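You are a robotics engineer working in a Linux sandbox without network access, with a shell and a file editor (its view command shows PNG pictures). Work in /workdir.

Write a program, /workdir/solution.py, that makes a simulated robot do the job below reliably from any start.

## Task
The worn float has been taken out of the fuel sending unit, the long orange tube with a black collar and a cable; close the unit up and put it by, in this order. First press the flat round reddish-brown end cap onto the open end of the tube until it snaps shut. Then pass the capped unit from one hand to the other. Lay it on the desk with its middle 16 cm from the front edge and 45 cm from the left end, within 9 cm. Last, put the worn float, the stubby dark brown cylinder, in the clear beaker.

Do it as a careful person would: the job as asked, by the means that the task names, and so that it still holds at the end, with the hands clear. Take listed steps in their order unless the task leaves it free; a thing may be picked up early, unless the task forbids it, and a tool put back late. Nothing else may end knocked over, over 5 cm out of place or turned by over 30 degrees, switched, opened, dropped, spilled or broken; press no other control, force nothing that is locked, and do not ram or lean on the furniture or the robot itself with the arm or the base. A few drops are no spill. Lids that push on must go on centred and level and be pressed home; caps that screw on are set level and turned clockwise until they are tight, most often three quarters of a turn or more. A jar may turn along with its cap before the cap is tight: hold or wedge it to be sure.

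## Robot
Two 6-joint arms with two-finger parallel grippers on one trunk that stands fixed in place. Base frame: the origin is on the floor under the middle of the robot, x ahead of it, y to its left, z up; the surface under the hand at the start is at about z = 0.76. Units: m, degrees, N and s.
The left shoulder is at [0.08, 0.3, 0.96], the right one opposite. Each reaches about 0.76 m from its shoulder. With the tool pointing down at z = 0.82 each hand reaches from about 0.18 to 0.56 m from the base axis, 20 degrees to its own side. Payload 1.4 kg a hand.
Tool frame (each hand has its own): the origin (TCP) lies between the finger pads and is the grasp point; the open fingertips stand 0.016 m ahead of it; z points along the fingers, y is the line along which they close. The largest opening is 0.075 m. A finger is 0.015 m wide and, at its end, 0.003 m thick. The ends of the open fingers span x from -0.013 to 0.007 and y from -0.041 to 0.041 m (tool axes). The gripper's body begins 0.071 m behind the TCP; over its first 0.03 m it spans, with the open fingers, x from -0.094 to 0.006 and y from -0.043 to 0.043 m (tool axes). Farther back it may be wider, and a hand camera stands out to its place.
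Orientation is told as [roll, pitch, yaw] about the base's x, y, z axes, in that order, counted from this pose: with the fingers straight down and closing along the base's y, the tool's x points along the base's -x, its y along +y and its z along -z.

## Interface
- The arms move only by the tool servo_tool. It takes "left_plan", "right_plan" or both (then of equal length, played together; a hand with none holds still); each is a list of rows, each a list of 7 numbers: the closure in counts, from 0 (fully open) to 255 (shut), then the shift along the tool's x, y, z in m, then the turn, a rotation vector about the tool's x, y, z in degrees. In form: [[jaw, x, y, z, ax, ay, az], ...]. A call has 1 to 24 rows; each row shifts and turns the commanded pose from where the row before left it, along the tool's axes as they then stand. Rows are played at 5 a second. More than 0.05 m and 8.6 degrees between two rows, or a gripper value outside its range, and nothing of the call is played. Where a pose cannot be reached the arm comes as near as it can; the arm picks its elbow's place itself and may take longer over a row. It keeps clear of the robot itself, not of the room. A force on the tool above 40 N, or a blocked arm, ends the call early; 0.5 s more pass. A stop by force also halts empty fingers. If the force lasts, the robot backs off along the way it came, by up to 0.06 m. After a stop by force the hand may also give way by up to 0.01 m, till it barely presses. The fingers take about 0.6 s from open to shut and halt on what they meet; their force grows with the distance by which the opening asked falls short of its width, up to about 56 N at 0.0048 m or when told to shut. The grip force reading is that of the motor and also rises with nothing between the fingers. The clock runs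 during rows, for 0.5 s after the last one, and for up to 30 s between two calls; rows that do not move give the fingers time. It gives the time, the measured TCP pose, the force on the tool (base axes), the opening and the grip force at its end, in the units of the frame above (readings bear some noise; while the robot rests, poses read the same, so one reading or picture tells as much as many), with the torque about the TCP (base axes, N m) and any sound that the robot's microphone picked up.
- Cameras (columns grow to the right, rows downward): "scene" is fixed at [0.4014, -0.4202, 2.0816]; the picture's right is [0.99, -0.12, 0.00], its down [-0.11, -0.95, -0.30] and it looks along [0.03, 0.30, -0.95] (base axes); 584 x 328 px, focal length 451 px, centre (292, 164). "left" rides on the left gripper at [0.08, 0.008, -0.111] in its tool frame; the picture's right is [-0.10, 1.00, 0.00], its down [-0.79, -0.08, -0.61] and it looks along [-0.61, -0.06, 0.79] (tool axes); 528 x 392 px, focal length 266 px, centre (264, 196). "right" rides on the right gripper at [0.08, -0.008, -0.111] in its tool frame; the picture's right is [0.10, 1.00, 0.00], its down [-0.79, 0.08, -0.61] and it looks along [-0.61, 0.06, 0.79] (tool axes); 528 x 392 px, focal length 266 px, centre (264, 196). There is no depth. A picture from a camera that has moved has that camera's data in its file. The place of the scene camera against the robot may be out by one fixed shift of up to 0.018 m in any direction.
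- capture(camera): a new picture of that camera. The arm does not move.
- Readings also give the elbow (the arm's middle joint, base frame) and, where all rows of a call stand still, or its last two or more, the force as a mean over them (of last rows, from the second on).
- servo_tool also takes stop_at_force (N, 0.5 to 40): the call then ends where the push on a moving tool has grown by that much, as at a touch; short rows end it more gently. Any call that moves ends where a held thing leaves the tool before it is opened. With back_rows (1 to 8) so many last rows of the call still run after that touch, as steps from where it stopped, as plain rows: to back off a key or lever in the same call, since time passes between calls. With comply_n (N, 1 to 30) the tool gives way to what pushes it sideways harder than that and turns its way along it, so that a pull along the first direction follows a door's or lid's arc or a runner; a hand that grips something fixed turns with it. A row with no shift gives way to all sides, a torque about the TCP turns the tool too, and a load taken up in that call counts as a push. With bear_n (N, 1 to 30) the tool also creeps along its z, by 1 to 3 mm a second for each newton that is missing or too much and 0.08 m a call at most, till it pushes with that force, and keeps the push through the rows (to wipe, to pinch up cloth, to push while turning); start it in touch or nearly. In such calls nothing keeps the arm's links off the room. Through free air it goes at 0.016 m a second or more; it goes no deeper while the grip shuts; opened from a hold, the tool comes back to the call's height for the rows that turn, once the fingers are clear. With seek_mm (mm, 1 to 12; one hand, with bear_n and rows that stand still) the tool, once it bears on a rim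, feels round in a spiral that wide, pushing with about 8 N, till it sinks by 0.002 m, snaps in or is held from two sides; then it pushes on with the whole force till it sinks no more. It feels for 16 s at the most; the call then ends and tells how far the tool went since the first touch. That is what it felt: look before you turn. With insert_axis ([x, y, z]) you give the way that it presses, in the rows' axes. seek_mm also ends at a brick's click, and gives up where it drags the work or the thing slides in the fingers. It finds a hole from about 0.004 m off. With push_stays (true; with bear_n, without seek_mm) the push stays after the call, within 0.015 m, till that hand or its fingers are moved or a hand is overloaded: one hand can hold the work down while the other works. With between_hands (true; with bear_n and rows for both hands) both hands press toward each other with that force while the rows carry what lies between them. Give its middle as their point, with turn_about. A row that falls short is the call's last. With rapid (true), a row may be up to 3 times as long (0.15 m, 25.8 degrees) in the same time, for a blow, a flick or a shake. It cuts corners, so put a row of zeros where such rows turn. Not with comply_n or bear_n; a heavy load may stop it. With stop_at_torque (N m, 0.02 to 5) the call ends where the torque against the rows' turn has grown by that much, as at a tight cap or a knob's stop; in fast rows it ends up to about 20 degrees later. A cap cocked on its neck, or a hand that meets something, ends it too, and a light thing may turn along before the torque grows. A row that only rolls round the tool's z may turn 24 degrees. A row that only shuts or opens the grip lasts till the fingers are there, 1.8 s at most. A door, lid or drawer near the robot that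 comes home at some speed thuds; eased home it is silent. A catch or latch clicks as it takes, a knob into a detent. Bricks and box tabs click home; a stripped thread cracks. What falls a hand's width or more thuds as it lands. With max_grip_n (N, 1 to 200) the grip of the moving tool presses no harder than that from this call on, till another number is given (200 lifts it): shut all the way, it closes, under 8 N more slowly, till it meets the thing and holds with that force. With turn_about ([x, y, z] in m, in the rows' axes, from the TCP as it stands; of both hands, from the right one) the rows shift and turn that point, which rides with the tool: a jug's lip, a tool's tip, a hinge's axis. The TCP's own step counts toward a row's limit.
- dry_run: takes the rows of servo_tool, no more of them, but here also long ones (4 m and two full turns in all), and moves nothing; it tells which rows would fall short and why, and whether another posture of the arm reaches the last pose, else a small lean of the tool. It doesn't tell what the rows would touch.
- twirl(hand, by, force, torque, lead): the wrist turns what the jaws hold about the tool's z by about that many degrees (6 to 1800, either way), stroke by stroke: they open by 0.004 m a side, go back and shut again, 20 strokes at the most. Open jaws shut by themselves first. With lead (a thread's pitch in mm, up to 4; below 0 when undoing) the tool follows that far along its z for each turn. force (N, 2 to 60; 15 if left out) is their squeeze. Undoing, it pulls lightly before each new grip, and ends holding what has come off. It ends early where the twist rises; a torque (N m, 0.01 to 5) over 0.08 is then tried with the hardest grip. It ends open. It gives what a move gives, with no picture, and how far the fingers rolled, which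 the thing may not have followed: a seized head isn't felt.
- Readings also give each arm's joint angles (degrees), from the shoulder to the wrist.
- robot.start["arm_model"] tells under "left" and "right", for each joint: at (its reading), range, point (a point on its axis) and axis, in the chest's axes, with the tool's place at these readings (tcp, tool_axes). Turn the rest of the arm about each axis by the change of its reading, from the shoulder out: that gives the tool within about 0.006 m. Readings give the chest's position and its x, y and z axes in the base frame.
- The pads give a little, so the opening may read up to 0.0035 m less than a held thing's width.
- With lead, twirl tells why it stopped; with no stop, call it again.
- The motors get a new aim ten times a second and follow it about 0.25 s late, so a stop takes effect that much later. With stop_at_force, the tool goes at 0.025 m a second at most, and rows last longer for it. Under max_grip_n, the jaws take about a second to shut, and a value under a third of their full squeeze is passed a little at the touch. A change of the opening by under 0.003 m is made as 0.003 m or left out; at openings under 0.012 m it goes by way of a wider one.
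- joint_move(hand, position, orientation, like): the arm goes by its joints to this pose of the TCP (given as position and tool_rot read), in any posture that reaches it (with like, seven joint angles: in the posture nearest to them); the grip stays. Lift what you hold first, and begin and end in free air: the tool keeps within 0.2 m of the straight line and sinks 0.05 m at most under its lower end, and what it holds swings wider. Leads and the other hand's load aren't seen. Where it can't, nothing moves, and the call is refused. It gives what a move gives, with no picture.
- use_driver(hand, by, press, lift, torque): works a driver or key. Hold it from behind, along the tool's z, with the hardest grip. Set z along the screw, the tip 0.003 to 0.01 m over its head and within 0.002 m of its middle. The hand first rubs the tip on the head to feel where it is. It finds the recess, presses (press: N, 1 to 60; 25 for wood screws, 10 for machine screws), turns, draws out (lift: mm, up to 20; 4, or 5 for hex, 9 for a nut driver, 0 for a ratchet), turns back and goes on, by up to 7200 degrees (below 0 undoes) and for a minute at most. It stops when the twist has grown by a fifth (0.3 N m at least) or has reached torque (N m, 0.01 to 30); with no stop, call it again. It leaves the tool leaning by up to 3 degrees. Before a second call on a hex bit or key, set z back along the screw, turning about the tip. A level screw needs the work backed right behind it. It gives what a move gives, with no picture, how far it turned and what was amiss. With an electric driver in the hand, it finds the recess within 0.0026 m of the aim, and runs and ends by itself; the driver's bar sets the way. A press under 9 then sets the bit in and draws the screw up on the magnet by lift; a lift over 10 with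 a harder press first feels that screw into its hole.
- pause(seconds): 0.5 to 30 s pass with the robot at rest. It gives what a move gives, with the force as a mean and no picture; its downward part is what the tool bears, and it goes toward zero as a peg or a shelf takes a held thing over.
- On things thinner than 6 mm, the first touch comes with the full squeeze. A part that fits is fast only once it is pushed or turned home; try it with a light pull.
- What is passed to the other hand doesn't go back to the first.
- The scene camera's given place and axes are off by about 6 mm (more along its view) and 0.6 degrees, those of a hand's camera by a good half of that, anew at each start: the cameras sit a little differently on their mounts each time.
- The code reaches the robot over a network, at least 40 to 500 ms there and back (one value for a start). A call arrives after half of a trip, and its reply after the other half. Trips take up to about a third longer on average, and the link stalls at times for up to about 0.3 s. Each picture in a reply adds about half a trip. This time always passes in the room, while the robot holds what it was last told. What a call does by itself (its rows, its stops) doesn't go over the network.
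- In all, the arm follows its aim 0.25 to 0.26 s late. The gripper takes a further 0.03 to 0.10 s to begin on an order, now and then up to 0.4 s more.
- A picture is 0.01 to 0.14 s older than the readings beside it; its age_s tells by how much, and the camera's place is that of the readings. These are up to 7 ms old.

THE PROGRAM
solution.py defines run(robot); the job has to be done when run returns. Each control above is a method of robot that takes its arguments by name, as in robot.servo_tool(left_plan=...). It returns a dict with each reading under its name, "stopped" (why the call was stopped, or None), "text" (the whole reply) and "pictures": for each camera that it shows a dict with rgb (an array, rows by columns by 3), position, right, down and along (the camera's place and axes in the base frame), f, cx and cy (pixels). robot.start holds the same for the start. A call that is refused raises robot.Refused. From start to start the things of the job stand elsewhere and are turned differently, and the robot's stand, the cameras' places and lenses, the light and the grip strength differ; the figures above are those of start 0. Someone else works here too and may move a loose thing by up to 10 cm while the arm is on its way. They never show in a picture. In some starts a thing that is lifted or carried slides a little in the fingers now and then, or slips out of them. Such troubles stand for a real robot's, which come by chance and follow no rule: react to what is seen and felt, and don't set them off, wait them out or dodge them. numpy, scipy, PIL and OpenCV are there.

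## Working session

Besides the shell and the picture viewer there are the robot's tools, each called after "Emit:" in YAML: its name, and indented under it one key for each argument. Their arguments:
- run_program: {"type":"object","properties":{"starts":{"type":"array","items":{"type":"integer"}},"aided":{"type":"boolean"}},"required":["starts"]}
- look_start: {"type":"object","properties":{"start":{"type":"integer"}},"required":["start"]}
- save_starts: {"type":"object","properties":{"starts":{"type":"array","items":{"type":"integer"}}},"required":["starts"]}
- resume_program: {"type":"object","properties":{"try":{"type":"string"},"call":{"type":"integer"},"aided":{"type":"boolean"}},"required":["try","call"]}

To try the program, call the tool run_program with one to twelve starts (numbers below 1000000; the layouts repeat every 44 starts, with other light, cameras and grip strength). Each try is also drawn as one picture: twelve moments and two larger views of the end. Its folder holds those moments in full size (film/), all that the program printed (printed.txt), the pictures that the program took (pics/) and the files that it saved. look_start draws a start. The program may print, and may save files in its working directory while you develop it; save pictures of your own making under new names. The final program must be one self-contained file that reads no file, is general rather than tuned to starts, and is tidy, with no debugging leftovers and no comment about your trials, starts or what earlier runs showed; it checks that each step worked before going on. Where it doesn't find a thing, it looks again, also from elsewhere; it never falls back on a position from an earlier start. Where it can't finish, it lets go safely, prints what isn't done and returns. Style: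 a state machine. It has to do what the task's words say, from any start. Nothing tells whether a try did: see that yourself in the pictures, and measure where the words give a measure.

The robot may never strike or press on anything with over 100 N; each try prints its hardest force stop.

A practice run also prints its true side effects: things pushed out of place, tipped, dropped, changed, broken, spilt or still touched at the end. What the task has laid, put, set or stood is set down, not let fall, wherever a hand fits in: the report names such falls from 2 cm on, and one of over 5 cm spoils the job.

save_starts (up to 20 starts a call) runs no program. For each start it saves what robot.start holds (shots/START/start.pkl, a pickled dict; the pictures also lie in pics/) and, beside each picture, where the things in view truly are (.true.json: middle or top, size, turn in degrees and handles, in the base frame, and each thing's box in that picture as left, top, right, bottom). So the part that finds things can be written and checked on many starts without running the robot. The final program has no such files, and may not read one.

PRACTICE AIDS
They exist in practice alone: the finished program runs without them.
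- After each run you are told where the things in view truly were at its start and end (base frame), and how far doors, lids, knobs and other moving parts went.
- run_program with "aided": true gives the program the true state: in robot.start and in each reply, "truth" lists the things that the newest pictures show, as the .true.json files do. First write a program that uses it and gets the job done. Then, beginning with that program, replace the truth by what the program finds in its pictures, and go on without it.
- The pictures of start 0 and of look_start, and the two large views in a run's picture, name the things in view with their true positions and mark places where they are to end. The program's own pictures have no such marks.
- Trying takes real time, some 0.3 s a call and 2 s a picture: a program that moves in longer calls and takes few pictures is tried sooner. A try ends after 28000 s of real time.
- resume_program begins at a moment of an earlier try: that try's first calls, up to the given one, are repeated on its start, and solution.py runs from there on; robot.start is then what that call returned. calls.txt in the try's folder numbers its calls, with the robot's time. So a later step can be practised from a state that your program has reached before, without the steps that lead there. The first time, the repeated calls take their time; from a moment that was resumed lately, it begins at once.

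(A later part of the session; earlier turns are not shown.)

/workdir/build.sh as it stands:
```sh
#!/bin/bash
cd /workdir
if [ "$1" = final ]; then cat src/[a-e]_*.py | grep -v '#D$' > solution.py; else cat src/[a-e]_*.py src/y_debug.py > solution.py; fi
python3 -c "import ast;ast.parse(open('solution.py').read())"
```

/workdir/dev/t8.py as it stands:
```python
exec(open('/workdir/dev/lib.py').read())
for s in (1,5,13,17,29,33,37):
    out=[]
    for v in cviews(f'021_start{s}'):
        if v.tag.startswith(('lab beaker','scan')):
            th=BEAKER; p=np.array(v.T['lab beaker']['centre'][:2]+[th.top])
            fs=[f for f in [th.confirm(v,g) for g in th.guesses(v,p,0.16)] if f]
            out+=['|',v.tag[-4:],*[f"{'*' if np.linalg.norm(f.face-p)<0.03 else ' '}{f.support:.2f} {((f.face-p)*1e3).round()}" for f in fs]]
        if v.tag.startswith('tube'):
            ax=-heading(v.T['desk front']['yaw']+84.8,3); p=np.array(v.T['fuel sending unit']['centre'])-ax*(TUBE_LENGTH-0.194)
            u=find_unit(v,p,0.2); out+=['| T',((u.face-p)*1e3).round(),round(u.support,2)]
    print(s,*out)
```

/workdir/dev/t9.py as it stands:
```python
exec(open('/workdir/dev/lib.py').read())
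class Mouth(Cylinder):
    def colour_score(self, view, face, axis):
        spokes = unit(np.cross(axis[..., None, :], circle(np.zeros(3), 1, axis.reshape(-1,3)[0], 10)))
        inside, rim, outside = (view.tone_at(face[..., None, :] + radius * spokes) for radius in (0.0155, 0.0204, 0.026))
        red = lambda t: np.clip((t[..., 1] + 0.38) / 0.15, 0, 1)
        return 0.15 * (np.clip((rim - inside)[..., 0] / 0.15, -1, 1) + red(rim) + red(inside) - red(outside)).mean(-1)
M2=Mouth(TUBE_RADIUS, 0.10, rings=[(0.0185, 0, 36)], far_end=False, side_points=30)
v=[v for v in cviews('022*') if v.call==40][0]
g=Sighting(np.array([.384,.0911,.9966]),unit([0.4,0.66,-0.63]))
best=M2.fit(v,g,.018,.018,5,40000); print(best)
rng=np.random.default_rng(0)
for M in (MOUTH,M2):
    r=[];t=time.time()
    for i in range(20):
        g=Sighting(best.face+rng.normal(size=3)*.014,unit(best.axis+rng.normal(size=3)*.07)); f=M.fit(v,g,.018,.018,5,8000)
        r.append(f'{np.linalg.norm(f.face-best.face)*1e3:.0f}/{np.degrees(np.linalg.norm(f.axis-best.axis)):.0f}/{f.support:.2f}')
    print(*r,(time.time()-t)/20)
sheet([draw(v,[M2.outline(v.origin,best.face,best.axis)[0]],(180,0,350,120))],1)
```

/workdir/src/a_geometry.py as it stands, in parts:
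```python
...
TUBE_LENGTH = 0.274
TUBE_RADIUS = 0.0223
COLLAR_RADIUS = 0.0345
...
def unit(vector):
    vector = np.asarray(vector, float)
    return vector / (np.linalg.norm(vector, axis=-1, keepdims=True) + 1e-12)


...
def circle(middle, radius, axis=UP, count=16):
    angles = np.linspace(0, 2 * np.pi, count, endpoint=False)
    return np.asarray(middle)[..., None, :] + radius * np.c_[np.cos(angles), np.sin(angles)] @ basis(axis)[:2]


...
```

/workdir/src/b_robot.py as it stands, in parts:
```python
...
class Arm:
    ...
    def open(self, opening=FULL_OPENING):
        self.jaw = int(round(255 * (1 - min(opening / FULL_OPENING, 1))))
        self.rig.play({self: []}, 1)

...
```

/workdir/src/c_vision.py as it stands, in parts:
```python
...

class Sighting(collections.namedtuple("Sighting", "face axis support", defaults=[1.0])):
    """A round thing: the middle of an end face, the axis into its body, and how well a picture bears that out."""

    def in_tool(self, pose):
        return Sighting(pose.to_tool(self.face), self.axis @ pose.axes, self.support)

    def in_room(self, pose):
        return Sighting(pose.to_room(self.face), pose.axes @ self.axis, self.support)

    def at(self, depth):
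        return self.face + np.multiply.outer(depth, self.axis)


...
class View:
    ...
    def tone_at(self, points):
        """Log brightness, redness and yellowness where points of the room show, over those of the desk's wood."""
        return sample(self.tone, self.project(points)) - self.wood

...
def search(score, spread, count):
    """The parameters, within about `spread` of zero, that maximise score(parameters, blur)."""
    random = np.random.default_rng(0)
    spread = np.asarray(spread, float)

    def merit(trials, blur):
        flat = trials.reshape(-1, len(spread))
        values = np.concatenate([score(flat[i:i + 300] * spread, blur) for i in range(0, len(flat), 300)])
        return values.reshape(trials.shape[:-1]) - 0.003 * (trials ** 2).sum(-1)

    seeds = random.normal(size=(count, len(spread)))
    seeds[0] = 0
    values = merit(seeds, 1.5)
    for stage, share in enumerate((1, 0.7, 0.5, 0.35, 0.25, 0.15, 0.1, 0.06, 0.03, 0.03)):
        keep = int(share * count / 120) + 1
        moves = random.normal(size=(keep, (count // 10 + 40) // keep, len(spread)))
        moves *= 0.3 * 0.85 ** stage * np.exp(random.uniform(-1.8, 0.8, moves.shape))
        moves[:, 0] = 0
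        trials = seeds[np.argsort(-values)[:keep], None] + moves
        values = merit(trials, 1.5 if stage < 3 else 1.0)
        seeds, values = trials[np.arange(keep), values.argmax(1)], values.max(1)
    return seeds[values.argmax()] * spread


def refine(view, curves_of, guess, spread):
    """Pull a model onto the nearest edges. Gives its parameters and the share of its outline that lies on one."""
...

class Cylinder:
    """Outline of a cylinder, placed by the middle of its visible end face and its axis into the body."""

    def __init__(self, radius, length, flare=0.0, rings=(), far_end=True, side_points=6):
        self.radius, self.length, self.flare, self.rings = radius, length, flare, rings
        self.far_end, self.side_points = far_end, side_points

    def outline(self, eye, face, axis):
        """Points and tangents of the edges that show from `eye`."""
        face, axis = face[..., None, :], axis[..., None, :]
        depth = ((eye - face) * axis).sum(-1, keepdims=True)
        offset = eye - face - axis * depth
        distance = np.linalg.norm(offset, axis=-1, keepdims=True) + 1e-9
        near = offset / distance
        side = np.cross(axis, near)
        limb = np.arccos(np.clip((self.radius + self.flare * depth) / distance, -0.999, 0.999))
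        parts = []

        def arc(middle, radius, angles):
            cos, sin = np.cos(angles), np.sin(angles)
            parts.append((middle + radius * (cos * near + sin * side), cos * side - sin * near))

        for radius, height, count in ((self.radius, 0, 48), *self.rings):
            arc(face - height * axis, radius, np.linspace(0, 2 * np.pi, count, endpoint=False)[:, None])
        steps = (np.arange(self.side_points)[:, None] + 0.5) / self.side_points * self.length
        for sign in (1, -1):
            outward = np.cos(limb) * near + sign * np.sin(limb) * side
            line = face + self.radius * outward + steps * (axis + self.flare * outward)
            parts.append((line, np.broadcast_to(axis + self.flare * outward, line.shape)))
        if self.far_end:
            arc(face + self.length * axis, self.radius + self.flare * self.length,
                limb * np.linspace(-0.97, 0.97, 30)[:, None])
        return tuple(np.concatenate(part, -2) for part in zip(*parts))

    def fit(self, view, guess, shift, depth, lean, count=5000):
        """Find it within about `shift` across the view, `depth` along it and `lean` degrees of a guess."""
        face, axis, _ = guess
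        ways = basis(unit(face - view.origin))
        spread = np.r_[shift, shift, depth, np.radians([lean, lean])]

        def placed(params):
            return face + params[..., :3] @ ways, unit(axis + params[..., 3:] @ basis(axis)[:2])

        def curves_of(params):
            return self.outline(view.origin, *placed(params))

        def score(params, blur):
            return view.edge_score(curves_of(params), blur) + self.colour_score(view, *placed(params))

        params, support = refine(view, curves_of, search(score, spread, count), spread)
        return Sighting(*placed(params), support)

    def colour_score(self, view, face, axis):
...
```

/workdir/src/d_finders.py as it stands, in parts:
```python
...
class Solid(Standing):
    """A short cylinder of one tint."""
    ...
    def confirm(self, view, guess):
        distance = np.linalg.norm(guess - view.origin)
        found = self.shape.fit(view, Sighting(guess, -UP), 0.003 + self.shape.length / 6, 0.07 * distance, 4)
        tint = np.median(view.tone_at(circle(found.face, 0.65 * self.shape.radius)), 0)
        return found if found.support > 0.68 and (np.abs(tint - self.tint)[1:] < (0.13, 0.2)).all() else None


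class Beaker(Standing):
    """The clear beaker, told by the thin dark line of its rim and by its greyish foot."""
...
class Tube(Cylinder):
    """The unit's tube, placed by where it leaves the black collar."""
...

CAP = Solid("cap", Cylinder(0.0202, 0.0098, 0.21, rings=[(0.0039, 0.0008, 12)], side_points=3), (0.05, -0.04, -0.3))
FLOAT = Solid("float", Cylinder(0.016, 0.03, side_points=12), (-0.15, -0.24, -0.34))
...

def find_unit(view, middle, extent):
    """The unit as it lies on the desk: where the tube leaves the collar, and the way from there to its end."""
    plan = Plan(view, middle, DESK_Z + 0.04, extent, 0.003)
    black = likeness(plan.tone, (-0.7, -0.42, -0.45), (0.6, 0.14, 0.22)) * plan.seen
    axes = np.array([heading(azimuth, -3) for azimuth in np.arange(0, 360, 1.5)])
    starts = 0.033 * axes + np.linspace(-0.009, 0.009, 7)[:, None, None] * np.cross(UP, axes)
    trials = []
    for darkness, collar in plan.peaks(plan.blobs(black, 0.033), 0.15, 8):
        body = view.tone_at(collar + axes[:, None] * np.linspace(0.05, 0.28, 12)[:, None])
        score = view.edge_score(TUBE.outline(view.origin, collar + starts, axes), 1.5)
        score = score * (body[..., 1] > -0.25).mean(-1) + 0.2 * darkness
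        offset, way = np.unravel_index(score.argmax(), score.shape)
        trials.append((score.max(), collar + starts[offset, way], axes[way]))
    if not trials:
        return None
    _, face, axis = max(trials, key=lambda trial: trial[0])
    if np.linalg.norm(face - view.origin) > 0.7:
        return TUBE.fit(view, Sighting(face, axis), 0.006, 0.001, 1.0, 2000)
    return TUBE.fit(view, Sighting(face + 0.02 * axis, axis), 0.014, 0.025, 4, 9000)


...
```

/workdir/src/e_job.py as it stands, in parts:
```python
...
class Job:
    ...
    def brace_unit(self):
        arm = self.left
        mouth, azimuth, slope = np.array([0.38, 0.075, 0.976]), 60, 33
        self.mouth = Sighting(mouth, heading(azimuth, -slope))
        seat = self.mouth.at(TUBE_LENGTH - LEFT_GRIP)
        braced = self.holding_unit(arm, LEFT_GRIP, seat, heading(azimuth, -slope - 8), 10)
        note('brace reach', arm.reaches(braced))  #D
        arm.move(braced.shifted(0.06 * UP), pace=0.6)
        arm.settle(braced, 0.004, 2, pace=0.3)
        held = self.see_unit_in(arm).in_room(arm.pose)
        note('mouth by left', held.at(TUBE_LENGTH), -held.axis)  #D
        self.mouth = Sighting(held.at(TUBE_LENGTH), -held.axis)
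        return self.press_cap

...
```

```bash
cd /workdir && python3 - <<'E'
s=open('src/c_vision.py').read()
a=s.index('class Cylinder:'); b=s.index('    def outline')
s=s[:a]+'''class Cylinder:
    """Outline of a cylinder. Each of its `rings` is (radius, depth, number of points, share that shows)."""

    def __init__(self, radius, length, rings, side_points, flare=0.0, far_end=True):
        self.radius, self.length, self.flare = radius, length, flare
        self.rings, self.side_points, self.far_end = rings, side_points, far_end

'''+s[b:]
s=s.replace('''        for radius, height, count in ((self.radius, 0, 48), *self.rings):
            arc(face - height * axis, radius, np.linspace(0, 2 * np.pi, count, endpoint=False)[:, None])''','''        for radius, sunk, count, share in self.rings:
            arc(face + sunk * axis, radius, share * np.linspace(-np.pi, np.pi, count, endpoint=False)[:, None])''')
s=s.replace("def fit(self, view, guess, shift, depth, lean, count=5000):","def fit(self, view, guess, shift, depth, lean, tries=3):")
s=s.replace('''        params, support = refine(view, curves_of, search(score, spread, count), spread)
        return Sighting(*placed(params), support)
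''','''        best = Sighting(face, axis, 0.0)
        for _ in range(tries):
            params, support = refine(view, curves_of, search(score, spread, 6000), spread)
            best = max(best, Sighting(*placed(params), support), key=lambda found: found.support)
            if best.support > 0.8:
                break
        return best
''')
s=s.replace("    random = np.random.default_rng(0)\n","").replace("random.normal","RANDOM.normal").replace("random.uniform","RANDOM.uniform")
s=s.replace("class Sighting(","RANDOM = np.random.default_rng(0)\n\n\nclass Sighting(",1)
open('src/c_vision.py','w').write(s)
s=open('src/d_finders.py').read()
a=s.index('CAP = Solid'); b=s.index('def find_unit')
s=s[:a]+'''class Mouth(Cylinder):
    """The tube's open end: a reddish rim round a darker hole."""

    def colour_score(self, view, face, axis):
        spokes = unit(np.cross(axis[:, None], circle(np.zeros(3), 1, axis[0], 10)))
        hole, rim, beside = tones = [view.tone_at(face[:, None] + radius * spokes) for radius in (0.015, 0.0204, 0.026)]
        red = [np.clip((tone[..., 1] + 0.38) / 0.15, 0, 1) for tone in tones]
        return 0.15 * (np.clip((rim - hole)[..., 0] / 0.15, -1, 1) + red[0] + red[1] - red[2]).mean(-1)


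CAP = Solid("cap", Cylinder(0.0202, 0.0098, [(0.0202, 0, 48, 1), (0.0039, -0.0008, 12, 1)], 3, flare=0.21),
            (0.05, -0.04, -0.3))
FLOAT = Solid("float", Cylinder(0.016, 0.03, [(0.016, 0, 48, 1)], 12), (-0.15, -0.24, -0.34))
BEAKER = Beaker()
MOUTH = Mouth(TUBE_RADIUS, 0.10, [(TUBE_RADIUS, 0, 48, 1), (0.0185, 0, 36, 1)], 30, far_end=False)
TUBE = Tube(TUBE_RADIUS, TUBE_LENGTH, [(TUBE_RADIUS, 0, 30, 0.42), (COLLAR_RADIUS, 0.005, 48, 0.7)], 60)


'''+s[b:]
s=s.replace("hole, rim, beside = tones =","hole, rim, _ = tones =")
s=s.replace("0.07 * distance, 4)","0.07 * distance, 4, 2)").replace("1.0, 2000)","1.0, 1)").replace("4, 9000)","4)")
open('src/d_finders.py','w').write(s)
s=open('src/e_job.py').read()
s=s.replace(", 8000)",")")
s=s.replace("        self.mouth = Sighting(held.at(TUBE_LENGTH), -held.axis)\n","")
open('src/e_job.py','w').write(s)
E
./build.sh; python3 dev/t8.py | sed 's/.*scan//'; python3 dev/t6.py park
```

```text
 *0.89 [-8. -8. -8.] | T [  3.   6. -13.] 0.91 | T [  5.   4. -10.] 0.85
 *0.64 [22.  1. -9.] | T [  1.   2. -15.] 0.88 | T [  5.   3. -11.] 0.82
  0.58 [ 35.   6. -34.] | T [  5.   9. -13.] 0.94 | T [ 7.  5. -9.] 0.81
 *0.69 [ 5. -7. 11.] | T [ 58.  -9. -53.] 0.7 | T [ 9.  0. -4.] 0.83
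 *0.72 [-10.  -4. -11.] | T [ 14. -18.   4.] 0.94 | T [ 11. -11.   2.] 0.83
 *0.76 [-2. -4. -1.] | T [ 8. -2. -7.] 0.95 | T [ 8. -0. -6.] 0.93
  0.61 [ 30.  -4. -26.] | T [  4.  -4. -10.] 0.92 | T [ 7.  0. -6.] 0.81
  1  0/4  0/4  0/4 tube    3   -1.2 0.58 desk   0.0   -4 1.01 |    0 0.47
  5  0/4  0/4  0/4 tube    5   -1.7 0.67 desk   0.0   -3 0.68 |   -3 0.26
 13  0/3  0/4  0/4 tube   14    0.1 0.80 desk   1.0    7 1.03 |    8 0.22
 17  0/4  0/4  0/4 tube    5   -0.8 0.66 desk   0.0    4 0.84 |   -1 0.55
 21  0/4  0/4  0/4 tube  268  -73.0 0.44 desk   1.0   -6 0.71 |   22 0.36
 29  0/4  0/4  0/4 tube   11   -2.7 0.83 desk  -0.5    6 0.64 |    6 0.51
 33  0/4  0/4  0/4 tube   17   -1.9 0.76 desk  -0.5  -10 0.83 |   12 0.50
 37  0/4  0/4  0/4 tube   13   -1.5 0.82 desk  -0.5   11 0.69 |    7 0.39
```

Emit:
run_program:
  starts: [0]

```text
start 0: the program ran to its end; ended at 184 s after 124 calls; force stops 0; side effects: none; picture: runs/023_start0/film.png
truly, at the start (base frame, m): fuel sending unit middle [0.51, 0.187, 0.794], turned -166.0 degrees; desk front top [0.438, -0.315, 0.76], turned -97.0 degrees; old sender float middle [0.344, -0.159, 0.775], turned 79.0 degrees; lab beaker middle [0.477, -0.319, 0.807], turned -64.0 degrees; sender connector middle [0.409, 0.159, 0.767], turned 60.0 degrees; connector latch middle [0.391, 0.151, 0.767], turned to -0.0 degrees (shut 0.0, open 14.0); sender end cap middle [0.467, -0.067, 0.765], turned -97.0 degrees; sender cable middle [0.561, 0.098, 0.782]; fuse holder cap middle [0.682, -0.315, 0.821], turned -97.0 degrees; tester switch middle [0.686, -0.275, 0.814], turned to -10.0 degrees (shut -10.0, open 10.0); fuel gauge tester middle [0.716, -0.267, 0.795], turned -97.0 degrees; fuse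 dish middle [0.689, -0.41, 0.77], turned -97.0 degrees; smoked five amp fuse middle [0.686, -0.432, 0.767], turned -97.0 degrees; test probe middle [0.631, -0.074, 0.768], turned 101.0 degrees; test probe middle [0.656, -0.085, 0.768], turned 97.0 degrees; tester battery middle [0.764, -0.227, 0.796], turned -97.0 degrees
truly, at the end (base frame, m): fuel sending unit middle [0.496, 0.02, 0.794], turned 111.0 degrees; desk front top [0.438, -0.315, 0.76], turned -97.0 degrees; old sender float middle [0.464, -0.324, 0.779], turned 47.0 degrees; lab beaker middle [0.477, -0.32, 0.807], turned -65.0 degrees
truly, parts that move: connector latch turns from 0 (shut) to 14 (open) degrees: -0 at the start, -0 to -0 on the way, -0 at the end; tester switch turns from -10 (shut) to 10 (open) degrees: -10 at the start, -10 to -10 on the way, -10 at the end; multimeter dial turns from 0 (shut) to 135 (open) degrees: 0 at the start, 0 to 0 on the way, 0 at the end; fuel gauge needle turns from 0 (shut) to 100 (open) degrees: -0 at the start, -0 to -0 on the way, -0 at the end; caliper slider slides from 0 (shut) to 150 (open) mm: 0 at the start, 0 to 0 on the way, 0 at the end; keyboard tray slides from 0 (shut) to 280 (open) mm: 0 at the start, 0 to 0 on the way, 0 at the end
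```

```bash
cd /workdir && sed -n '/take_unit/,$p' runs/023_start0/notes.txt
```

```text
[19] STATE take_unit
[22] unit (12, 15) 0.15 <[592. 170.1 790.3] [-0.985 0.174 -0.01 ] 0.92> [ 0.7 5.6 -9.2]
[25] unit (12, 15) 0.07 <[594.3 171. 792. ] [-0.986 0.167 -0.024] 0.86> [2.4 0.9 1.7]
[27] unit (12, 15) 0.03 <[594.9 170.3 791.9] [-0.985 0.169 -0.023] 0.89> [ 0.525 -0.675 -0.142]
[34] unit in left <[-59.4 -0.6 4.3] [ 0.978 -0.001 -0.208] 0.51> 2.7998
[34] STATE brace_unit
[34] brace reach True
[37] unit in left <[-53. -1.7 9.8] [ 0.989 -0. -0.15 ] 0.69> 36.0361
[37] mouth by left [0.382 0.072 0.983] [ 0.403 0.701 -0.588]
[37] STATE press_cap
[39] settled 0.07 [-0.2 0.1 -1.9]
[40] cap <[-0.1 -0. 8.8] [0.406 0. 0.914] 0.91>
[40] mouth <[374.3 80.3 969.8] [ 0.436 0.713 -0.549] 0.87> moved [4.3 7.6 4.8] off [ 3.5 8.2 73.7] [ 0.2 -1. ]
[43] settled 0.03 [1.5 0.5 1.1]
[44] cap <[-0.1 1. 9.2] [ 0.402 -0. 0.916] 0.86>
[44] mouth <[374.7 79. 970.6] [ 0.441 0.699 -0.563] 0.93> moved [-0.2 -1. -1.2] off [ 1.9 -0.9 28.1] [ 1.6 -0.6]
[46] settled 0.014 [0.12 0.225 0.264]
[46] trimmed [0.12 0.225 0.264]
[47] mouth <[375.2 79. 970.7] [ 0.441 0.698 -0.565] 0.93> moved [-0.2 -0.5 0.2] off [ 0.2 -0.4 14.1] [0.2 0.1]
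[49] settled 0.004 [ 0.164 0.017 -0.968]
[54] trimmed [ 0.264 0.017 -0.768]
[55] mouth <[377.1 79.2 967.6] [ 0.438 0.711 -0.551] 0.80> moved [ 1.9 -1.4 2.8] off [ 1.4 -1.3 6.2] [-1.1 0.3]
[56] push 3 [0.467 0.224 0.854] [0.365 0.062 0.98 ]
[57] push 6 [0.467 0.223 0.855] [0.365 0.062 0.979]
[58] push 9 [0.467 0.223 0.856] [0.365 0.062 0.979]
[59] push 12 [0.466 0.222 0.856] [0.365 0.063 0.978]
[60] push 15 [0.466 0.222 0.856] [0.365 0.063 0.978]
[61] TEXT ['heard: snap']
[61] push 18 [0.465 0.221 0.857] [0.364 0.063 0.978] heard: snap
[66] STATE hand_over
[68] unit in left <[-48.7 -2.5 3.2] [ 0.995 0.004 -0.104] 0.56> 34.6723
[70] unit in left <[-51.9 -0.4 -1.9] [ 0.996 0.003 -0.094] 0.45> 2.0023
[72] unit by right 0.09 <[527.8 95.3 942.1] [-0.985 -0.17 0.029] 0.77> [11.6 8.9 -4.7]
[74] unit by right 0.045 <[530. 94.8 942.9] [-0.993 -0.116 0.024] 0.67> [ 2.2 -0.5 0.8]
[84] STATE lay_unit
[85] unit in right <[-89.8 1.8 30.5] [ 0.899 -0.018 -0.438] 0.91> 4.6245
[87] unit in right <[-89.9 2.5 31.8] [ 0.874 -0.048 -0.483] 0.76> 5.168
[90] lower [-0.007 -0.005 0.005] [-2.0, -2.1, 4.7]
[91] lower [-0.006 -0.004 0.005] [-4.9, -4.6, 8.3]
[92] lower [-0.004 -0.003 0.005] [-8.1, -7.1, 11.9]
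[93] lower [-0.001 -0.001 0.004] [-8.1, -8.6, 13.0]
[97] laid <[576. 16.3 798.7] [-0.998 0.015 -0.065] 0.79> [-0.009 -0.013 0.033]
[97] STATE take_float
[100] close float 0.14 <[ 342.8 -161.6 779.8] [ 0.014 0.021 -1. ] 1.00> [ 4.7 -4.5 -10.2]
[102] close float 0.06 <[ 345.7 -160.6 781.3] [ 0.009 0.02 -1. ] 0.97> [2.8 1.1 1.4]
[104] close float 0.018 <[ 347.4 -159.4 782.2] [-0. 0.017 -1. ] 0.81> [1.7 1.1 0.9]
[109] float in hand 0.031 <[-5.7 -0.5 7. ] [0.355 0. 0.935] 1.00> <[-7.9 0.4 8. ] [0.34 0.036 0.94 ] 0.75>
[109] STATE put_float
[111] close beaker 0.11 <[ 473.5 -320.9 850.3] [-0.015 -0.005 -1. ] 0.75> [ 5.5 -1.8 -3.7]
[113] close beaker 0.05 <[ 476. -320.9 850.4] [-0.009 -0.004 -1. ] 0.76> [2.5 0.1 0.1]
```

View /workdir/runs/023_start0/film.png

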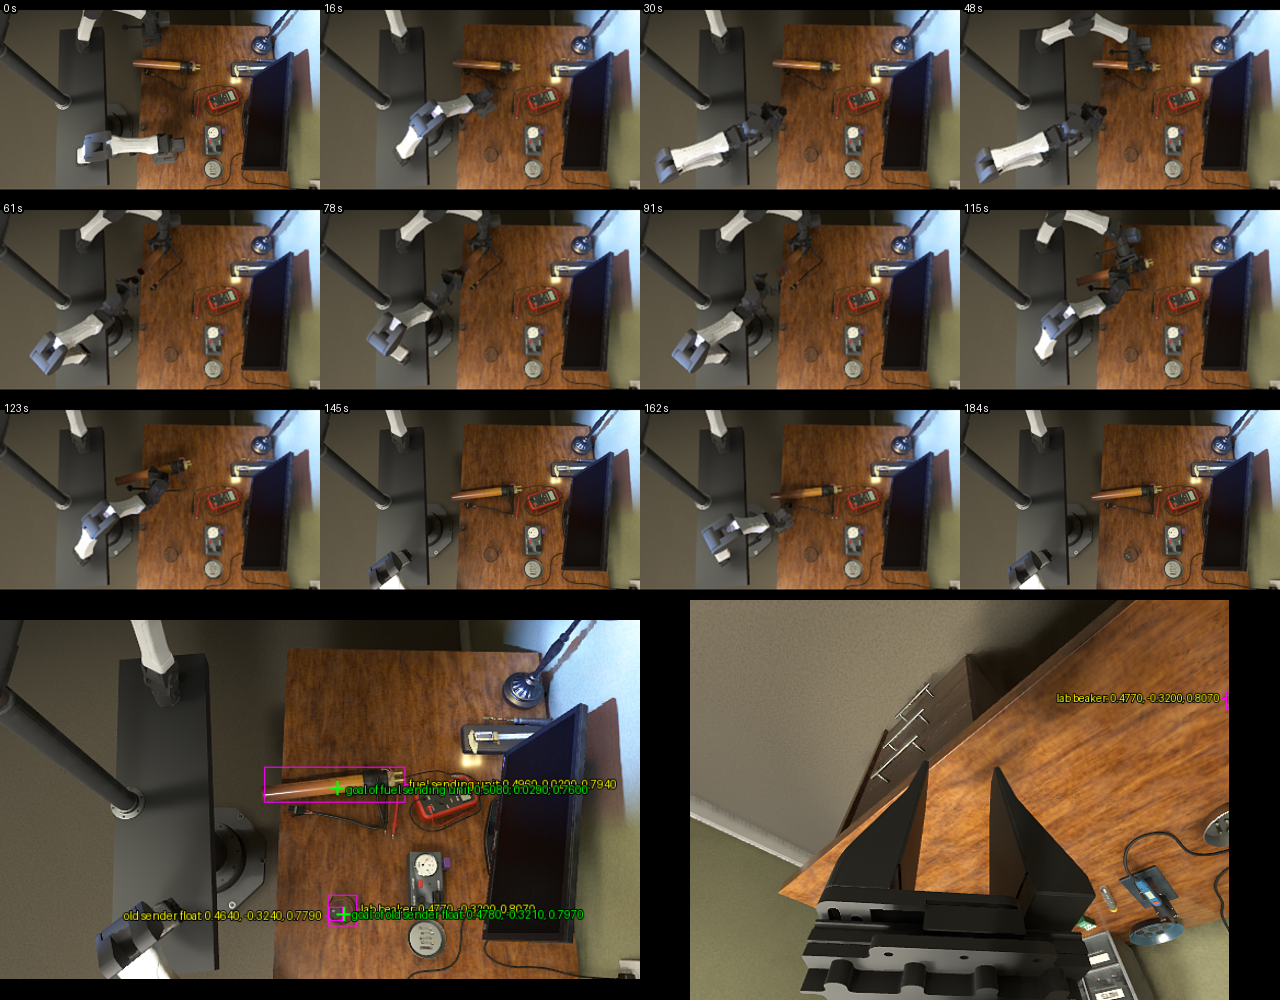

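```bash
cd /workdir && cp solution.py dev/v023.py; grep capture runs/023_start0/calls.txt | awk '{printf "%s ",$1}'; python3 dev/show.py 4 0 0 528 328 0.72 023*:66,72,74,80,81,85,121,124 2>&1 | tail -1
```

```text
2 5 8 10 18 22 25 27 34 37 40 44 47 55 62 66 68 70 72 74 80 81 85 87 97 100 102 104 109 111 113 120 123 KeyError: 'camera'
```

```bash
cd /workdir && python3 dev/show.py 4 100 0 430 328 1.15 023*:66,72,74,81,85,113,120,123 2>&1 | tail -1
```

```text
(no output)
```

View /workdir/v/m.png

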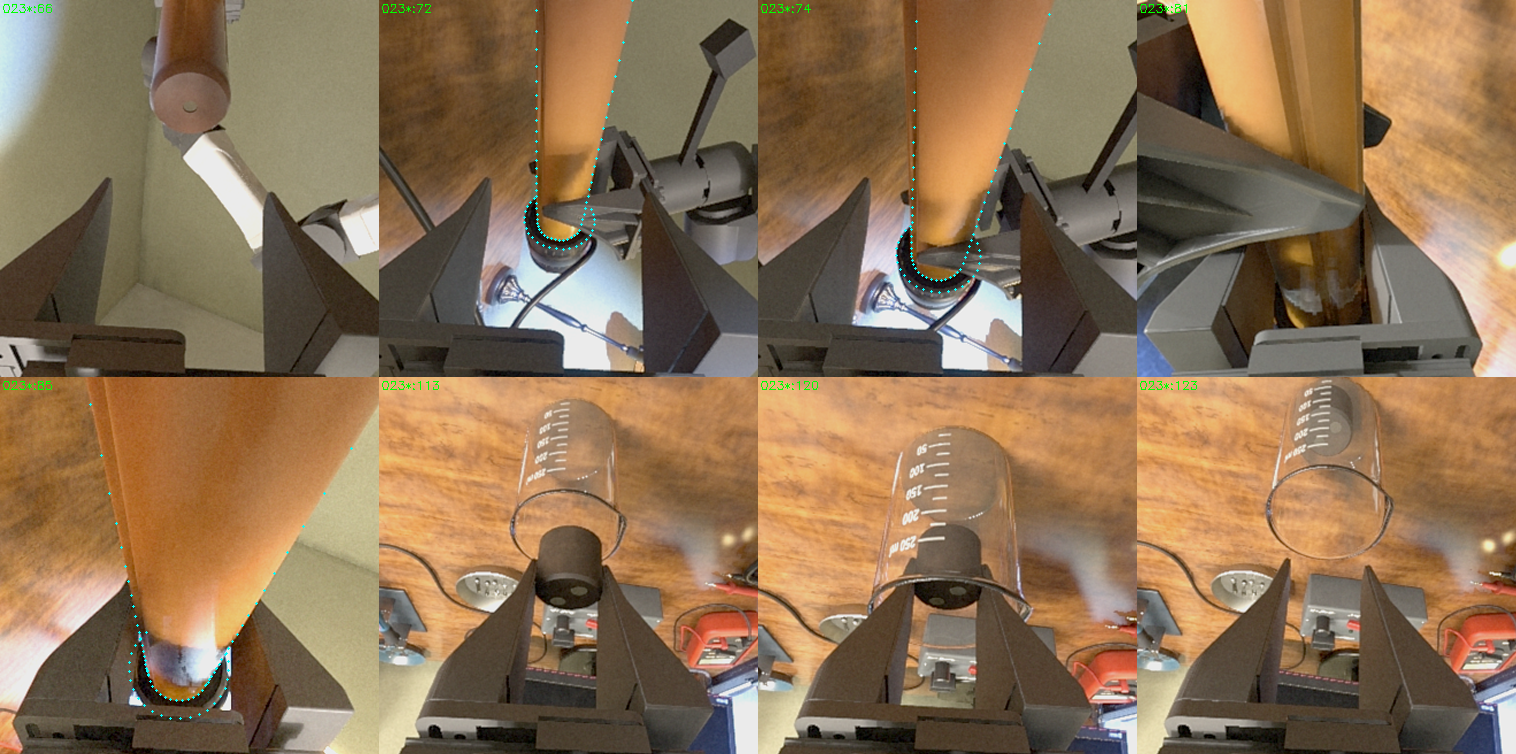

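Emit:
run_program:
  starts: [1,2,3,4,5,6,7,8]

```text
start 1: the program ran to its end; ended at 195 s after 129 calls; force stops 0; side effects: none; picture: runs/024_start1/film.png
truly, at the start (base frame, m): fuel sending unit middle [0.453, 0.257, 0.794], turned -153.0 degrees; desk front top [0.491, -0.248, 0.76], turned -84.0 degrees; old sender float middle [0.39, -0.015, 0.775], turned 118.0 degrees; lab beaker middle [0.429, -0.192, 0.807], turned -131.0 degrees; sender connector middle [0.36, 0.208, 0.767], turned 73.0 degrees; connector latch middle [0.344, 0.197, 0.767], turned to -0.0 degrees (shut 0.0, open 14.0); sender cable middle [0.522, 0.181, 0.782]; sender end cap middle [0.465, 0.0, 0.765], turned -84.0 degrees; keyboard tray middle [0.567, -0.12, 0.648], slid to 0.0 (shut 0.0, open 0.28); fuse holder cap middle [0.729, -0.196, 0.821], turned -84.0 degrees; tester switch middle [0.725, -0.155, 0.814], turned to -10.0 degrees (shut -10.0, open 10.0); test probe middle [0.627, 0.029, 0.768], turned 114.0 degrees; one amp fuse middle [0.754, -0.261, 0.767], turned -89.0 degrees; fuse dish middle [0.756, -0.286, 0.77], turned -84.0 degrees; one amp fuse middle [0.759, -0.273, 0.767], turned -84.0 degrees; test probe middle [0.653, 0.023, 0.768], turned 109.0 degrees
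truly, at the end (base frame, m): fuel sending unit middle [0.468, 0.098, 0.794], turned -148.0 degrees; desk front top [0.491, -0.248, 0.76], turned -84.0 degrees; old sender float middle [0.417, -0.205, 0.779], turned 91.0 degrees; lab beaker middle [0.429, -0.194, 0.807], turned -134.0 degrees
truly, parts that move: connector latch turns from 0 (shut) to 14 (open) degrees: -0 at the start, -0 to -0 on the way, -0 at the end; keyboard tray slides from 0 (shut) to 280 (open) mm: 0 at the start, 0 to 0 on the way, 0 at the end; tester switch turns from -10 (shut) to 10 (open) degrees: -10 at the start, -10 to -10 on the way, -10 at the end; multimeter dial turns from 0 (shut) to 135 (open) degrees: 0 at the start, 0 to 0 on the way, 0 at the end; caliper slider slides from 0 (shut) to 150 (open) mm: 0 at the start, 0 to 0 on the way, 0 at the end; caliper lock screw turns from 0 (shut) to 180 (open) degrees: 0 at the start, 0 to 0 on the way, 0 at the end

start 2: the program ran to its end; ended at 160 s after 114 calls; force stops 0; side effects: none; picture: runs/024_start2/film.png
truly, at the start (base frame, m): fuel sending unit middle [0.444, 0.119, 0.794], turned -165.0 degrees; desk front top [0.381, -0.384, 0.76], turned -96.0 degrees; old sender float middle [0.321, -0.155, 0.775], turned 13.0 degrees; lab beaker middle [0.492, -0.364, 0.807], turned 54.0 degrees; sender end cap middle [0.406, -0.135, 0.765], turned -96.0 degrees; tester switch middle [0.629, -0.339, 0.814], turned to -10.0 degrees (shut -10.0, open 10.0); sender connector middle [0.343, 0.089, 0.767], turned 61.0 degrees; fuse holder cap middle [0.625, -0.38, 0.821], turned -96.0 degrees; test probe middle [0.57, -0.139, 0.768], turned 102.0 degrees; fuel gauge tester middle [0.658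, -0.331, 0.795], turned -96.0 degrees; test probe middle [0.595, -0.15, 0.768], turned 98.0 degrees; sender cable middle [0.497, 0.031, 0.782]; fuse dish middle [0.634, -0.474, 0.77], turned -96.0 degrees; tester battery middle [0.705, -0.29, 0.796], turned -96.0 degrees; black lead plug middle [0.67, -0.109, 0.797], turned -76.0 degrees; multimeter dial middle [0.723, -0.111, 0.801], turned to 0.0 degrees (shut 0.0, open 135.0)
truly, at the end (base frame, m): fuel sending unit middle [0.435, -0.061, 0.794], turned 130.0 degrees; desk front top [0.381, -0.384, 0.76], turned -96.0 degrees; old sender float middle [0.489, -0.368, 0.779], turned -70.0 degrees; lab beaker middle [0.491, -0.367, 0.807], turned 50.0 degrees
truly, parts that move: tester switch turns from -10 (shut) to 10 (open) degrees: -10 at the start, -10 to -10 on the way, -10 at the end; multimeter dial turns from 0 (shut) to 135 (open) degrees: 0 at the start, 0 to 0 on the way, 0 at the end; connector latch turns from 0 (shut) to 14 (open) degrees: -0 at the start, -0 to -0 on the way, -0 at the end; caliper slider slides from 0 (shut) to 150 (open) mm: 0 at the start, 0 to 0 on the way, 0 at the end

start 3: the program ran to its end; ended at 162 s after 116 calls; force stops 0; side effects: none; picture: runs/024_start3/film.png
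truly, at the start (base frame, m): fuel sending unit middle [0.503, 0.167, 0.794], turned -158.0 degrees; old sender float middle [0.387, -0.075, 0.775], turned -41.0 degrees; lab beaker middle [0.474, -0.313, 0.807], turned -90.0 degrees; sender connector middle [0.406, 0.125, 0.767], turned 68.0 degrees; connector latch middle [0.389, 0.116, 0.767], turned to -0.0 degrees (shut 0.0, open 14.0); sender end cap middle [0.493, -0.09, 0.765], turned -89.0 degrees; sender cable middle [0.565, 0.085, 0.782]; fuse holder cap middle [0.739, -0.308, 0.821], turned -89.0 degrees; test probe middle [0.657, -0.076, 0.768], turned 109.0 degrees; fuel gauge tester middle [0.766, -0.256, 0.795], turned -89.0 degrees; test probe middle [0.683, -0.084, 0.768], turned 104.0 degrees; fuse dish middle [0.758, -0.401, 0.77], turned -89.0 degrees; tester battery middle [0.808, -0.21, 0.796], turned -89.0 degrees; red lead plug middle [0.771, -0.066, 0.797], turned -69.0 degrees
truly, at the end (base frame, m): fuel sending unit middle [0.516, -0.032, 0.795], turned -129.0 degrees; desk front top [0.497, -0.34, 0.76], turned -89.0 degrees; old sender float middle [0.467, -0.319, 0.78], turned -65.0 degrees; lab beaker middle [0.474, -0.313, 0.807], turned -89.0 degrees
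truly, parts that move: connector latch turns from 0 (shut) to 14 (open) degrees: -0 at the start, -0 to -0 on the way, -0 at the end; multimeter dial turns from 0 (shut) to 135 (open) degrees: 0 at the start, 0 to 0 on the way, 0 at the end; tester switch turns from -10 (shut) to 10 (open) degrees: -10 at the start, -10 to -10 on the way, -10 at the end; caliper slider slides from 0 (shut) to 150 (open) mm: 0 at the start, 0 to 0 on the way, 0 at the end; monitor power key slides from 0 (shut) to 1 (open) mm: -0 at the start, -0 to -0 on the way, -0 at the end

start 4: the program ran to its end; ended at 473 s after 246 calls; force stops 0; side effects: float old on the floor; beaker broken; picture: runs/024_start4/film.png
truly, at the start (base frame, m): fuel sending unit middle [0.454, 0.222, 0.794], turned -157.0 degrees; desk front top [0.459, -0.285, 0.76], turned -88.0 degrees; old sender float middle [0.369, -0.056, 0.775], turned 43.0 degrees; lab beaker middle [0.504, -0.112, 0.807], turned 105.0 degrees; sender connector middle [0.358, 0.179, 0.767], turned 69.0 degrees; connector latch middle [0.342, 0.169, 0.767], turned to -0.0 degrees (shut 0.0, open 14.0); sender cable middle [0.518, 0.141, 0.782]; sender end cap middle [0.45, -0.035, 0.765], turned -88.0 degrees; fuse dish middle [0.721, -0.341, 0.77], turned -88.0 degrees; fuel gauge tester middle [0.727, -0.195, 0.795], turned -88.0 degrees; test probe middle [0.613, -0.018, 0.768], turned 110.0 degrees; test probe middle [0.639, -0.025, 0.768], turned 106.0 degrees; tester battery middle [0.767, -0.149, 0.796], turned -88.0 degrees; black lead plug middle [0.708, 0.026, 0.797], turned -68.0 degrees
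truly, at the end (base frame, m): fuel sending unit middle [0.465, 0.02, 0.794], turned 118.0 degrees; desk front top [0.459, -0.285, 0.76], turned -88.0 degrees; lab beaker middle [8.375, -7.18, -59.959], turned 20.0 degrees
truly, parts that move: connector latch turns from 0 (shut) to 14 (open) degrees: -0 at the start, -0 to -0 on the way, -0 at the end; multimeter dial turns from 0 (shut) to 135 (open) degrees: 0 at the start, 0 to 0 on the way, 0 at the end; tester switch turns from -10 (shut) to 10 (open) degrees: -10 at the start, -10 to -10 on the way, -10 at the end; fuel gauge needle turns from 0 (shut) to 100 (open) degrees: -0 at the start, -0 to -0 on the way, -0 at the end; keyboard tray slides from 0 (shut) to 280 (open) mm: 0 at the start, 0 to 0 on the way, 0 at the end

start 5: the program ran to its end; ended at 193 s after 113 calls; force stops 0; side effects: none; picture: runs/024_start5/film.png
truly, at the start (base frame, m): fuel sending unit middle [0.439, 0.209, 0.794], turned -155.0 degrees; desk front top [0.463, -0.297, 0.76], turned -86.0 degrees; old sender float middle [0.385, -0.128, 0.775], turned 131.0 degrees; lab beaker middle [0.513, -0.143, 0.807], turned 41.0 degrees; sender connector middle [0.345, 0.162, 0.767], turned 71.0 degrees; connector latch middle [0.328, 0.152, 0.767], turned to -0.0 degrees (shut 0.0, open 14.0); sender cable middle [0.506, 0.131, 0.782]; sender end cap middle [0.444, -0.048, 0.765], turned -86.0 degrees; fuse holder cap middle [0.702, -0.252, 0.821], turned -86.0 degrees; tester switch middle [0.699, -0.211, 0.814], turned to -10.0 degrees (shut -10.0, open 10.0); fuel gauge tester middle [0.727, -0.198, 0.795], turned -86.0 degrees; fuse dish middle [0.727, -0.343, 0.77], turned -86.0 degrees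; smoked five amp fuse middle [0.728, -0.366, 0.767], turned -86.0 degrees; test probe middle [0.607, -0.024, 0.768], turned 112.0 degrees; test probe middle [0.633, -0.031, 0.768], turned 108.0 degrees; tester battery middle [0.766, -0.15, 0.796], turned -86.0 degrees
truly, at the end (base frame, m): fuel sending unit middle [0.461, 0.025, 0.795], turned 155.0 degrees; desk front top [0.463, -0.297, 0.76], turned -86.0 degrees; old sender float middle [0.509, -0.141, 0.779], turned 117.0 degrees; lab beaker middle [0.513, -0.143, 0.807], turned 42.0 degrees
truly, parts that move: connector latch turns from 0 (shut) to 14 (open) degrees: -0 at the start, -0 to -0 on the way, -0 at the end; tester switch turns from -10 (shut) to 10 (open) degrees: -10 at the start, -10 to -10 on the way, -10 at the end; multimeter dial turns from 0 (shut) to 135 (open) degrees: 0 at the start, 0 to 0 on the way, 0 at the end; keyboard tray slides from 0 (shut) to 280 (open) mm: 0 at the start, 0 to 0 on the way, 0 at the end

start 6: the program ran to its end; ended at 215 s after 121 calls; force stops 0; side effects: none; picture: runs/024_start6/film.png
truly, at the start (base frame, m): fuel sending unit middle [0.465, 0.216, 0.794], turned -156.0 degrees; desk front top [0.48, -0.291, 0.76], turned -87.0 degrees; old sender float middle [0.389, -0.224, 0.775], turned 93.0 degrees; lab beaker middle [0.49, -0.206, 0.807], turned -105.0 degrees; sender connector middle [0.37, 0.171, 0.767], turned 70.0 degrees; connector latch middle [0.353, 0.161, 0.767], turned to -0.0 degrees (shut 0.0, open 14.0); sender cable middle [0.531, 0.137, 0.782]; sender end cap middle [0.466, -0.041, 0.765], turned -87.0 degrees; fuse holder cap middle [0.72, -0.249, 0.821], turned -87.0 degrees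; tester switch middle [0.718, -0.209, 0.814], turned to -10.0 degrees (shut -10.0, open 10.0); fuse dish middle [0.743, -0.341, 0.77], turned -87.0 degrees; fuel gauge tester middle [0.745, -0.196, 0.795], turned -87.0 degrees; test probe middle [0.629, -0.02, 0.768], turned 111.0 degrees; test probe middle [0.655, -0.027, 0.768], turned 107.0 degrees; tester battery middle [0.785, -0.148, 0.796], turned -87.0 degrees; black lead plug middle [0.723, 0.025, 0.797], turned -67.0 degrees
truly, at the end (base frame, m): fuel sending unit middle [0.491, 0.029, 0.794], turned 106.0 degrees; desk front top [0.48, -0.291, 0.76], turned -87.0 degrees; old sender float middle [0.481, -0.21, 0.779], turned 92.0 degrees; lab beaker middle [0.489, -0.207, 0.807], turned -106.0 degrees
truly, parts that move: connector latch turns from 0 (shut) to 14 (open) degrees: -0 at the start, -0 to -0 on the way, -0 at the end; tester switch turns from -10 (shut) to 10 (open) degrees: -10 at the start, -10 to -10 on the way, -10 at the end; multimeter dial turns from 0 (shut) to 135 (open) degrees: 0 at the start, 0 to 0 on the way, 0 at the end; caliper slider slides from 0 (shut) to 150 (open) mm: 0 at the start, 0 to 0 on the way, 0 at the end; fuel gauge needle turns from 0 (shut) to 100 (open) degrees: -0 at the start, -0 to -0 on the way, -0 at the end; keyboard tray slides from 0 (shut) to 280 (open) mm: 0 at the start, 0 to 0 on the way, 0 at the end

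start 7: the program ran to its end; ended at 94 s after 61 calls; force stops 0; side effects: sender is still touched; sender/cap is still touched; picture: runs/024_start7/film.png
truly, at the start (base frame, m): fuel sending unit middle [0.414, 0.185, 0.794], turned -156.0 degrees; desk front top [0.431, -0.322, 0.76], turned -86.0 degrees; old sender float middle [0.367, -0.228, 0.775], turned -114.0 degrees; lab beaker middle [0.459, -0.217, 0.807], turned 136.0 degrees; sender connector middle [0.318, 0.139, 0.767], turned 70.0 degrees; connector latch middle [0.302, 0.128, 0.767], turned to -0.0 degrees (shut 0.0, open 14.0); sender cable middle [0.479, 0.105, 0.782]; sender end cap middle [0.416, -0.073, 0.765], turned -86.0 degrees; fuse holder cap middle [0.671, -0.279, 0.821], turned -86.0 degrees; tester switch middle [0.669, -0.239, 0.814], turned to -10.0 degrees (shut -10.0, open 10.0); fuel gauge tester middle [0.696, -0.226, 0.795], turned -86.0 degrees; fuse dish middle [0.695, -0.371, 0.77], turned -86.0 degrees; test probe middle [0.578, -0.051, 0.768], turned 111.0 degrees; test probe middle [0.605, -0.058, 0.768], turned 107.0 degrees; tester battery middle [0.736, -0.178, 0.796], turned -86.0 degrees; red lead plug middle [0.692, -0.035, 0.797], turned -66.0 degrees
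truly, at the end (base frame, m): fuel sending unit middle [0.462, 0.216, 0.881], turned 50.0 degrees; desk front top [0.431, -0.322, 0.76], turned -86.0 degrees; old sender float middle [0.367, -0.228, 0.775], turned -114.0 degrees; lab beaker middle [0.459, -0.217, 0.807], turned 136.0 degrees; sender end cap middle [0.375, 0.079, 0.993], turned -49.0 degrees; sender cable middle [0.548, 0.212, 0.788]; sender connector middle [0.438, 0.077, 0.769], turned 134.0 degrees; test probe middle [0.578, -0.051, 0.768], turned 111.0 degrees; test probe middle [0.605, -0.058, 0.768], turned 107.0 degrees; multimeter dial middle [0.725, 0.002, 0.801], turned to 0.0 degrees (shut 0.0, open 135.0); test lead middle [0.727, 0.016, 0.764]; multimeter middle [0.739, 0.008, 0.78], turned -66.0 degrees; test lead middle [0.748, 0.015, 0.766]; caliper slider middle [0.849, 0.196, 0.794], slid to 0.0 (shut 0.0, open 0.15); digital caliper middle [0.921, 0.196, 0.788], turned 7.0 degrees; caliper case lid middle [0.913, 0.203, 0.783], turned to -0.0 degrees (shut 0.0, open 115.0)
truly, parts that move: connector latch turns from 0 (shut) to 14 (open) degrees: -0 at the start, -0 to -0 on the way, -0 at the end; tester switch turns from -10 (shut) to 10 (open) degrees: -10 at the start, -10 to -10 on the way, -10 at the end; multimeter dial turns from 0 (shut) to 135 (open) degrees: 0 at the start, 0 to 0 on the way, 0 at the end; caliper slider slides from 0 (shut) to 150 (open) mm: 0 at the start, 0 to 0 on the way, 0 at the end; caliper case lid turns from 0 (shut) to 115 (open) degrees: -0 at the start, -0 to -0 on the way, -0 at the end
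the cap did not snap

start 8: the program ran to its end; ended at 162 s after 122 calls; force stops 0; side effects: none; picture: runs/024_start8/film.png
truly, at the start (base frame, m): fuel sending unit middle [0.471, 0.191, 0.794], turned -165.0 degrees; desk front top [0.408, -0.313, 0.76], turned -96.0 degrees; old sender float middle [0.319, -0.089, 0.775], turned 50.0 degrees; lab beaker middle [0.433, -0.209, 0.807], turned -45.0 degrees; sender connector middle [0.369, 0.16, 0.767], turned 61.0 degrees; connector latch middle [0.352, 0.153, 0.767], turned to -0.0 degrees (shut 0.0, open 14.0); sender cable middle [0.523, 0.102, 0.782]; fuse holder cap middle [0.651, -0.308, 0.821], turned -96.0 degrees; sender end cap middle [0.432, -0.064, 0.765], turned -96.0 degrees; tester switch middle [0.655, -0.268, 0.814], turned to -10.0 degrees (shut -10.0, open 10.0); fuel gauge tester middle [0.685, -0.259, 0.795], turned -96.0 degrees; one amp fuse middle [0.663, -0.378, 0.767], turned -101.0 degrees; fuse dish middle [0.66, -0.403, 0.77], turned -96.0 degrees; test probe middle [0.596, -0.068, 0.768], turned 102.0 degrees; test probe middle [0.621, -0.079, 0.768], turned 98.0 degrees; tester battery middle [0.731, -0.219, 0.796], turned -96.0 degrees
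truly, at the end (base frame, m): fuel sending unit middle [0.475, 0.038, 0.795], turned 118.0 degrees; desk front top [0.408, -0.313, 0.76], turned -96.0 degrees; lab beaker middle [0.432, -0.208, 0.807], turned -44.0 degrees
truly, parts that move: connector latch turns from 0 (shut) to 14 (open) degrees: -0 at the start, -0 to -0 on the way, -0 at the end; tester switch turns from -10 (shut) to 10 (open) degrees: -10 at the start, -10 to -10 on the way, -10 at the end; multimeter dial turns from 0 (shut) to 135 (open) degrees: 0 at the start, 0 to 0 on the way, 0 at the end; fuel gauge needle turns from 0 (shut) to 100 (open) degrees: -0 at the start, -0 to -0 on the way, -0 at the end; caliper slider slides from 0 (shut) to 150 (open) mm: 0 at the start, 0 to 0 on the way, 0 at the end; keyboard tray slides from 0 (shut) to 280 (open) mm: 0 at the start, 0 to 0 on the way, 0 at the end
```

```bash
cd /workdir; for d in runs/024_*; do echo $d $(grep -c . $d/notes.txt) $(grep STATE $d/notes.txt | tail -1) $(grep 'push.*snap' $d/notes.txt | cut -d' ' -f3); grep TEXT $d/notes.txt | grep -v snap | cut -c1-200; done
```

```text
runs/024_start1 58 [114] STATE put_float 18
runs/024_start2 57 [101] STATE put_float 15
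runs/024_start3 57 [103] STATE put_float 15
runs/024_start4 97 [228] STATE put_float 21
[79] TEXT ["left hand out of reach, approached as far as the arm can: row 1 (row 1: the arm can't take that pose from this posture; short by 0.0 m and 5.0 degrees)"]
[91] TEXT ["right hand out of reach, approached as far as the arm can: row 1 (row 1: the arm can't take that pose from this posture; short by 0.0 m and 5.0 degrees)"]
runs/024_start5 57 [99] STATE put_float 15
runs/024_start6 60 [108] STATE put_float 21
runs/024_start7 40 [36] STATE press_cap
runs/024_start8 59 [106] STATE put_float 21
```

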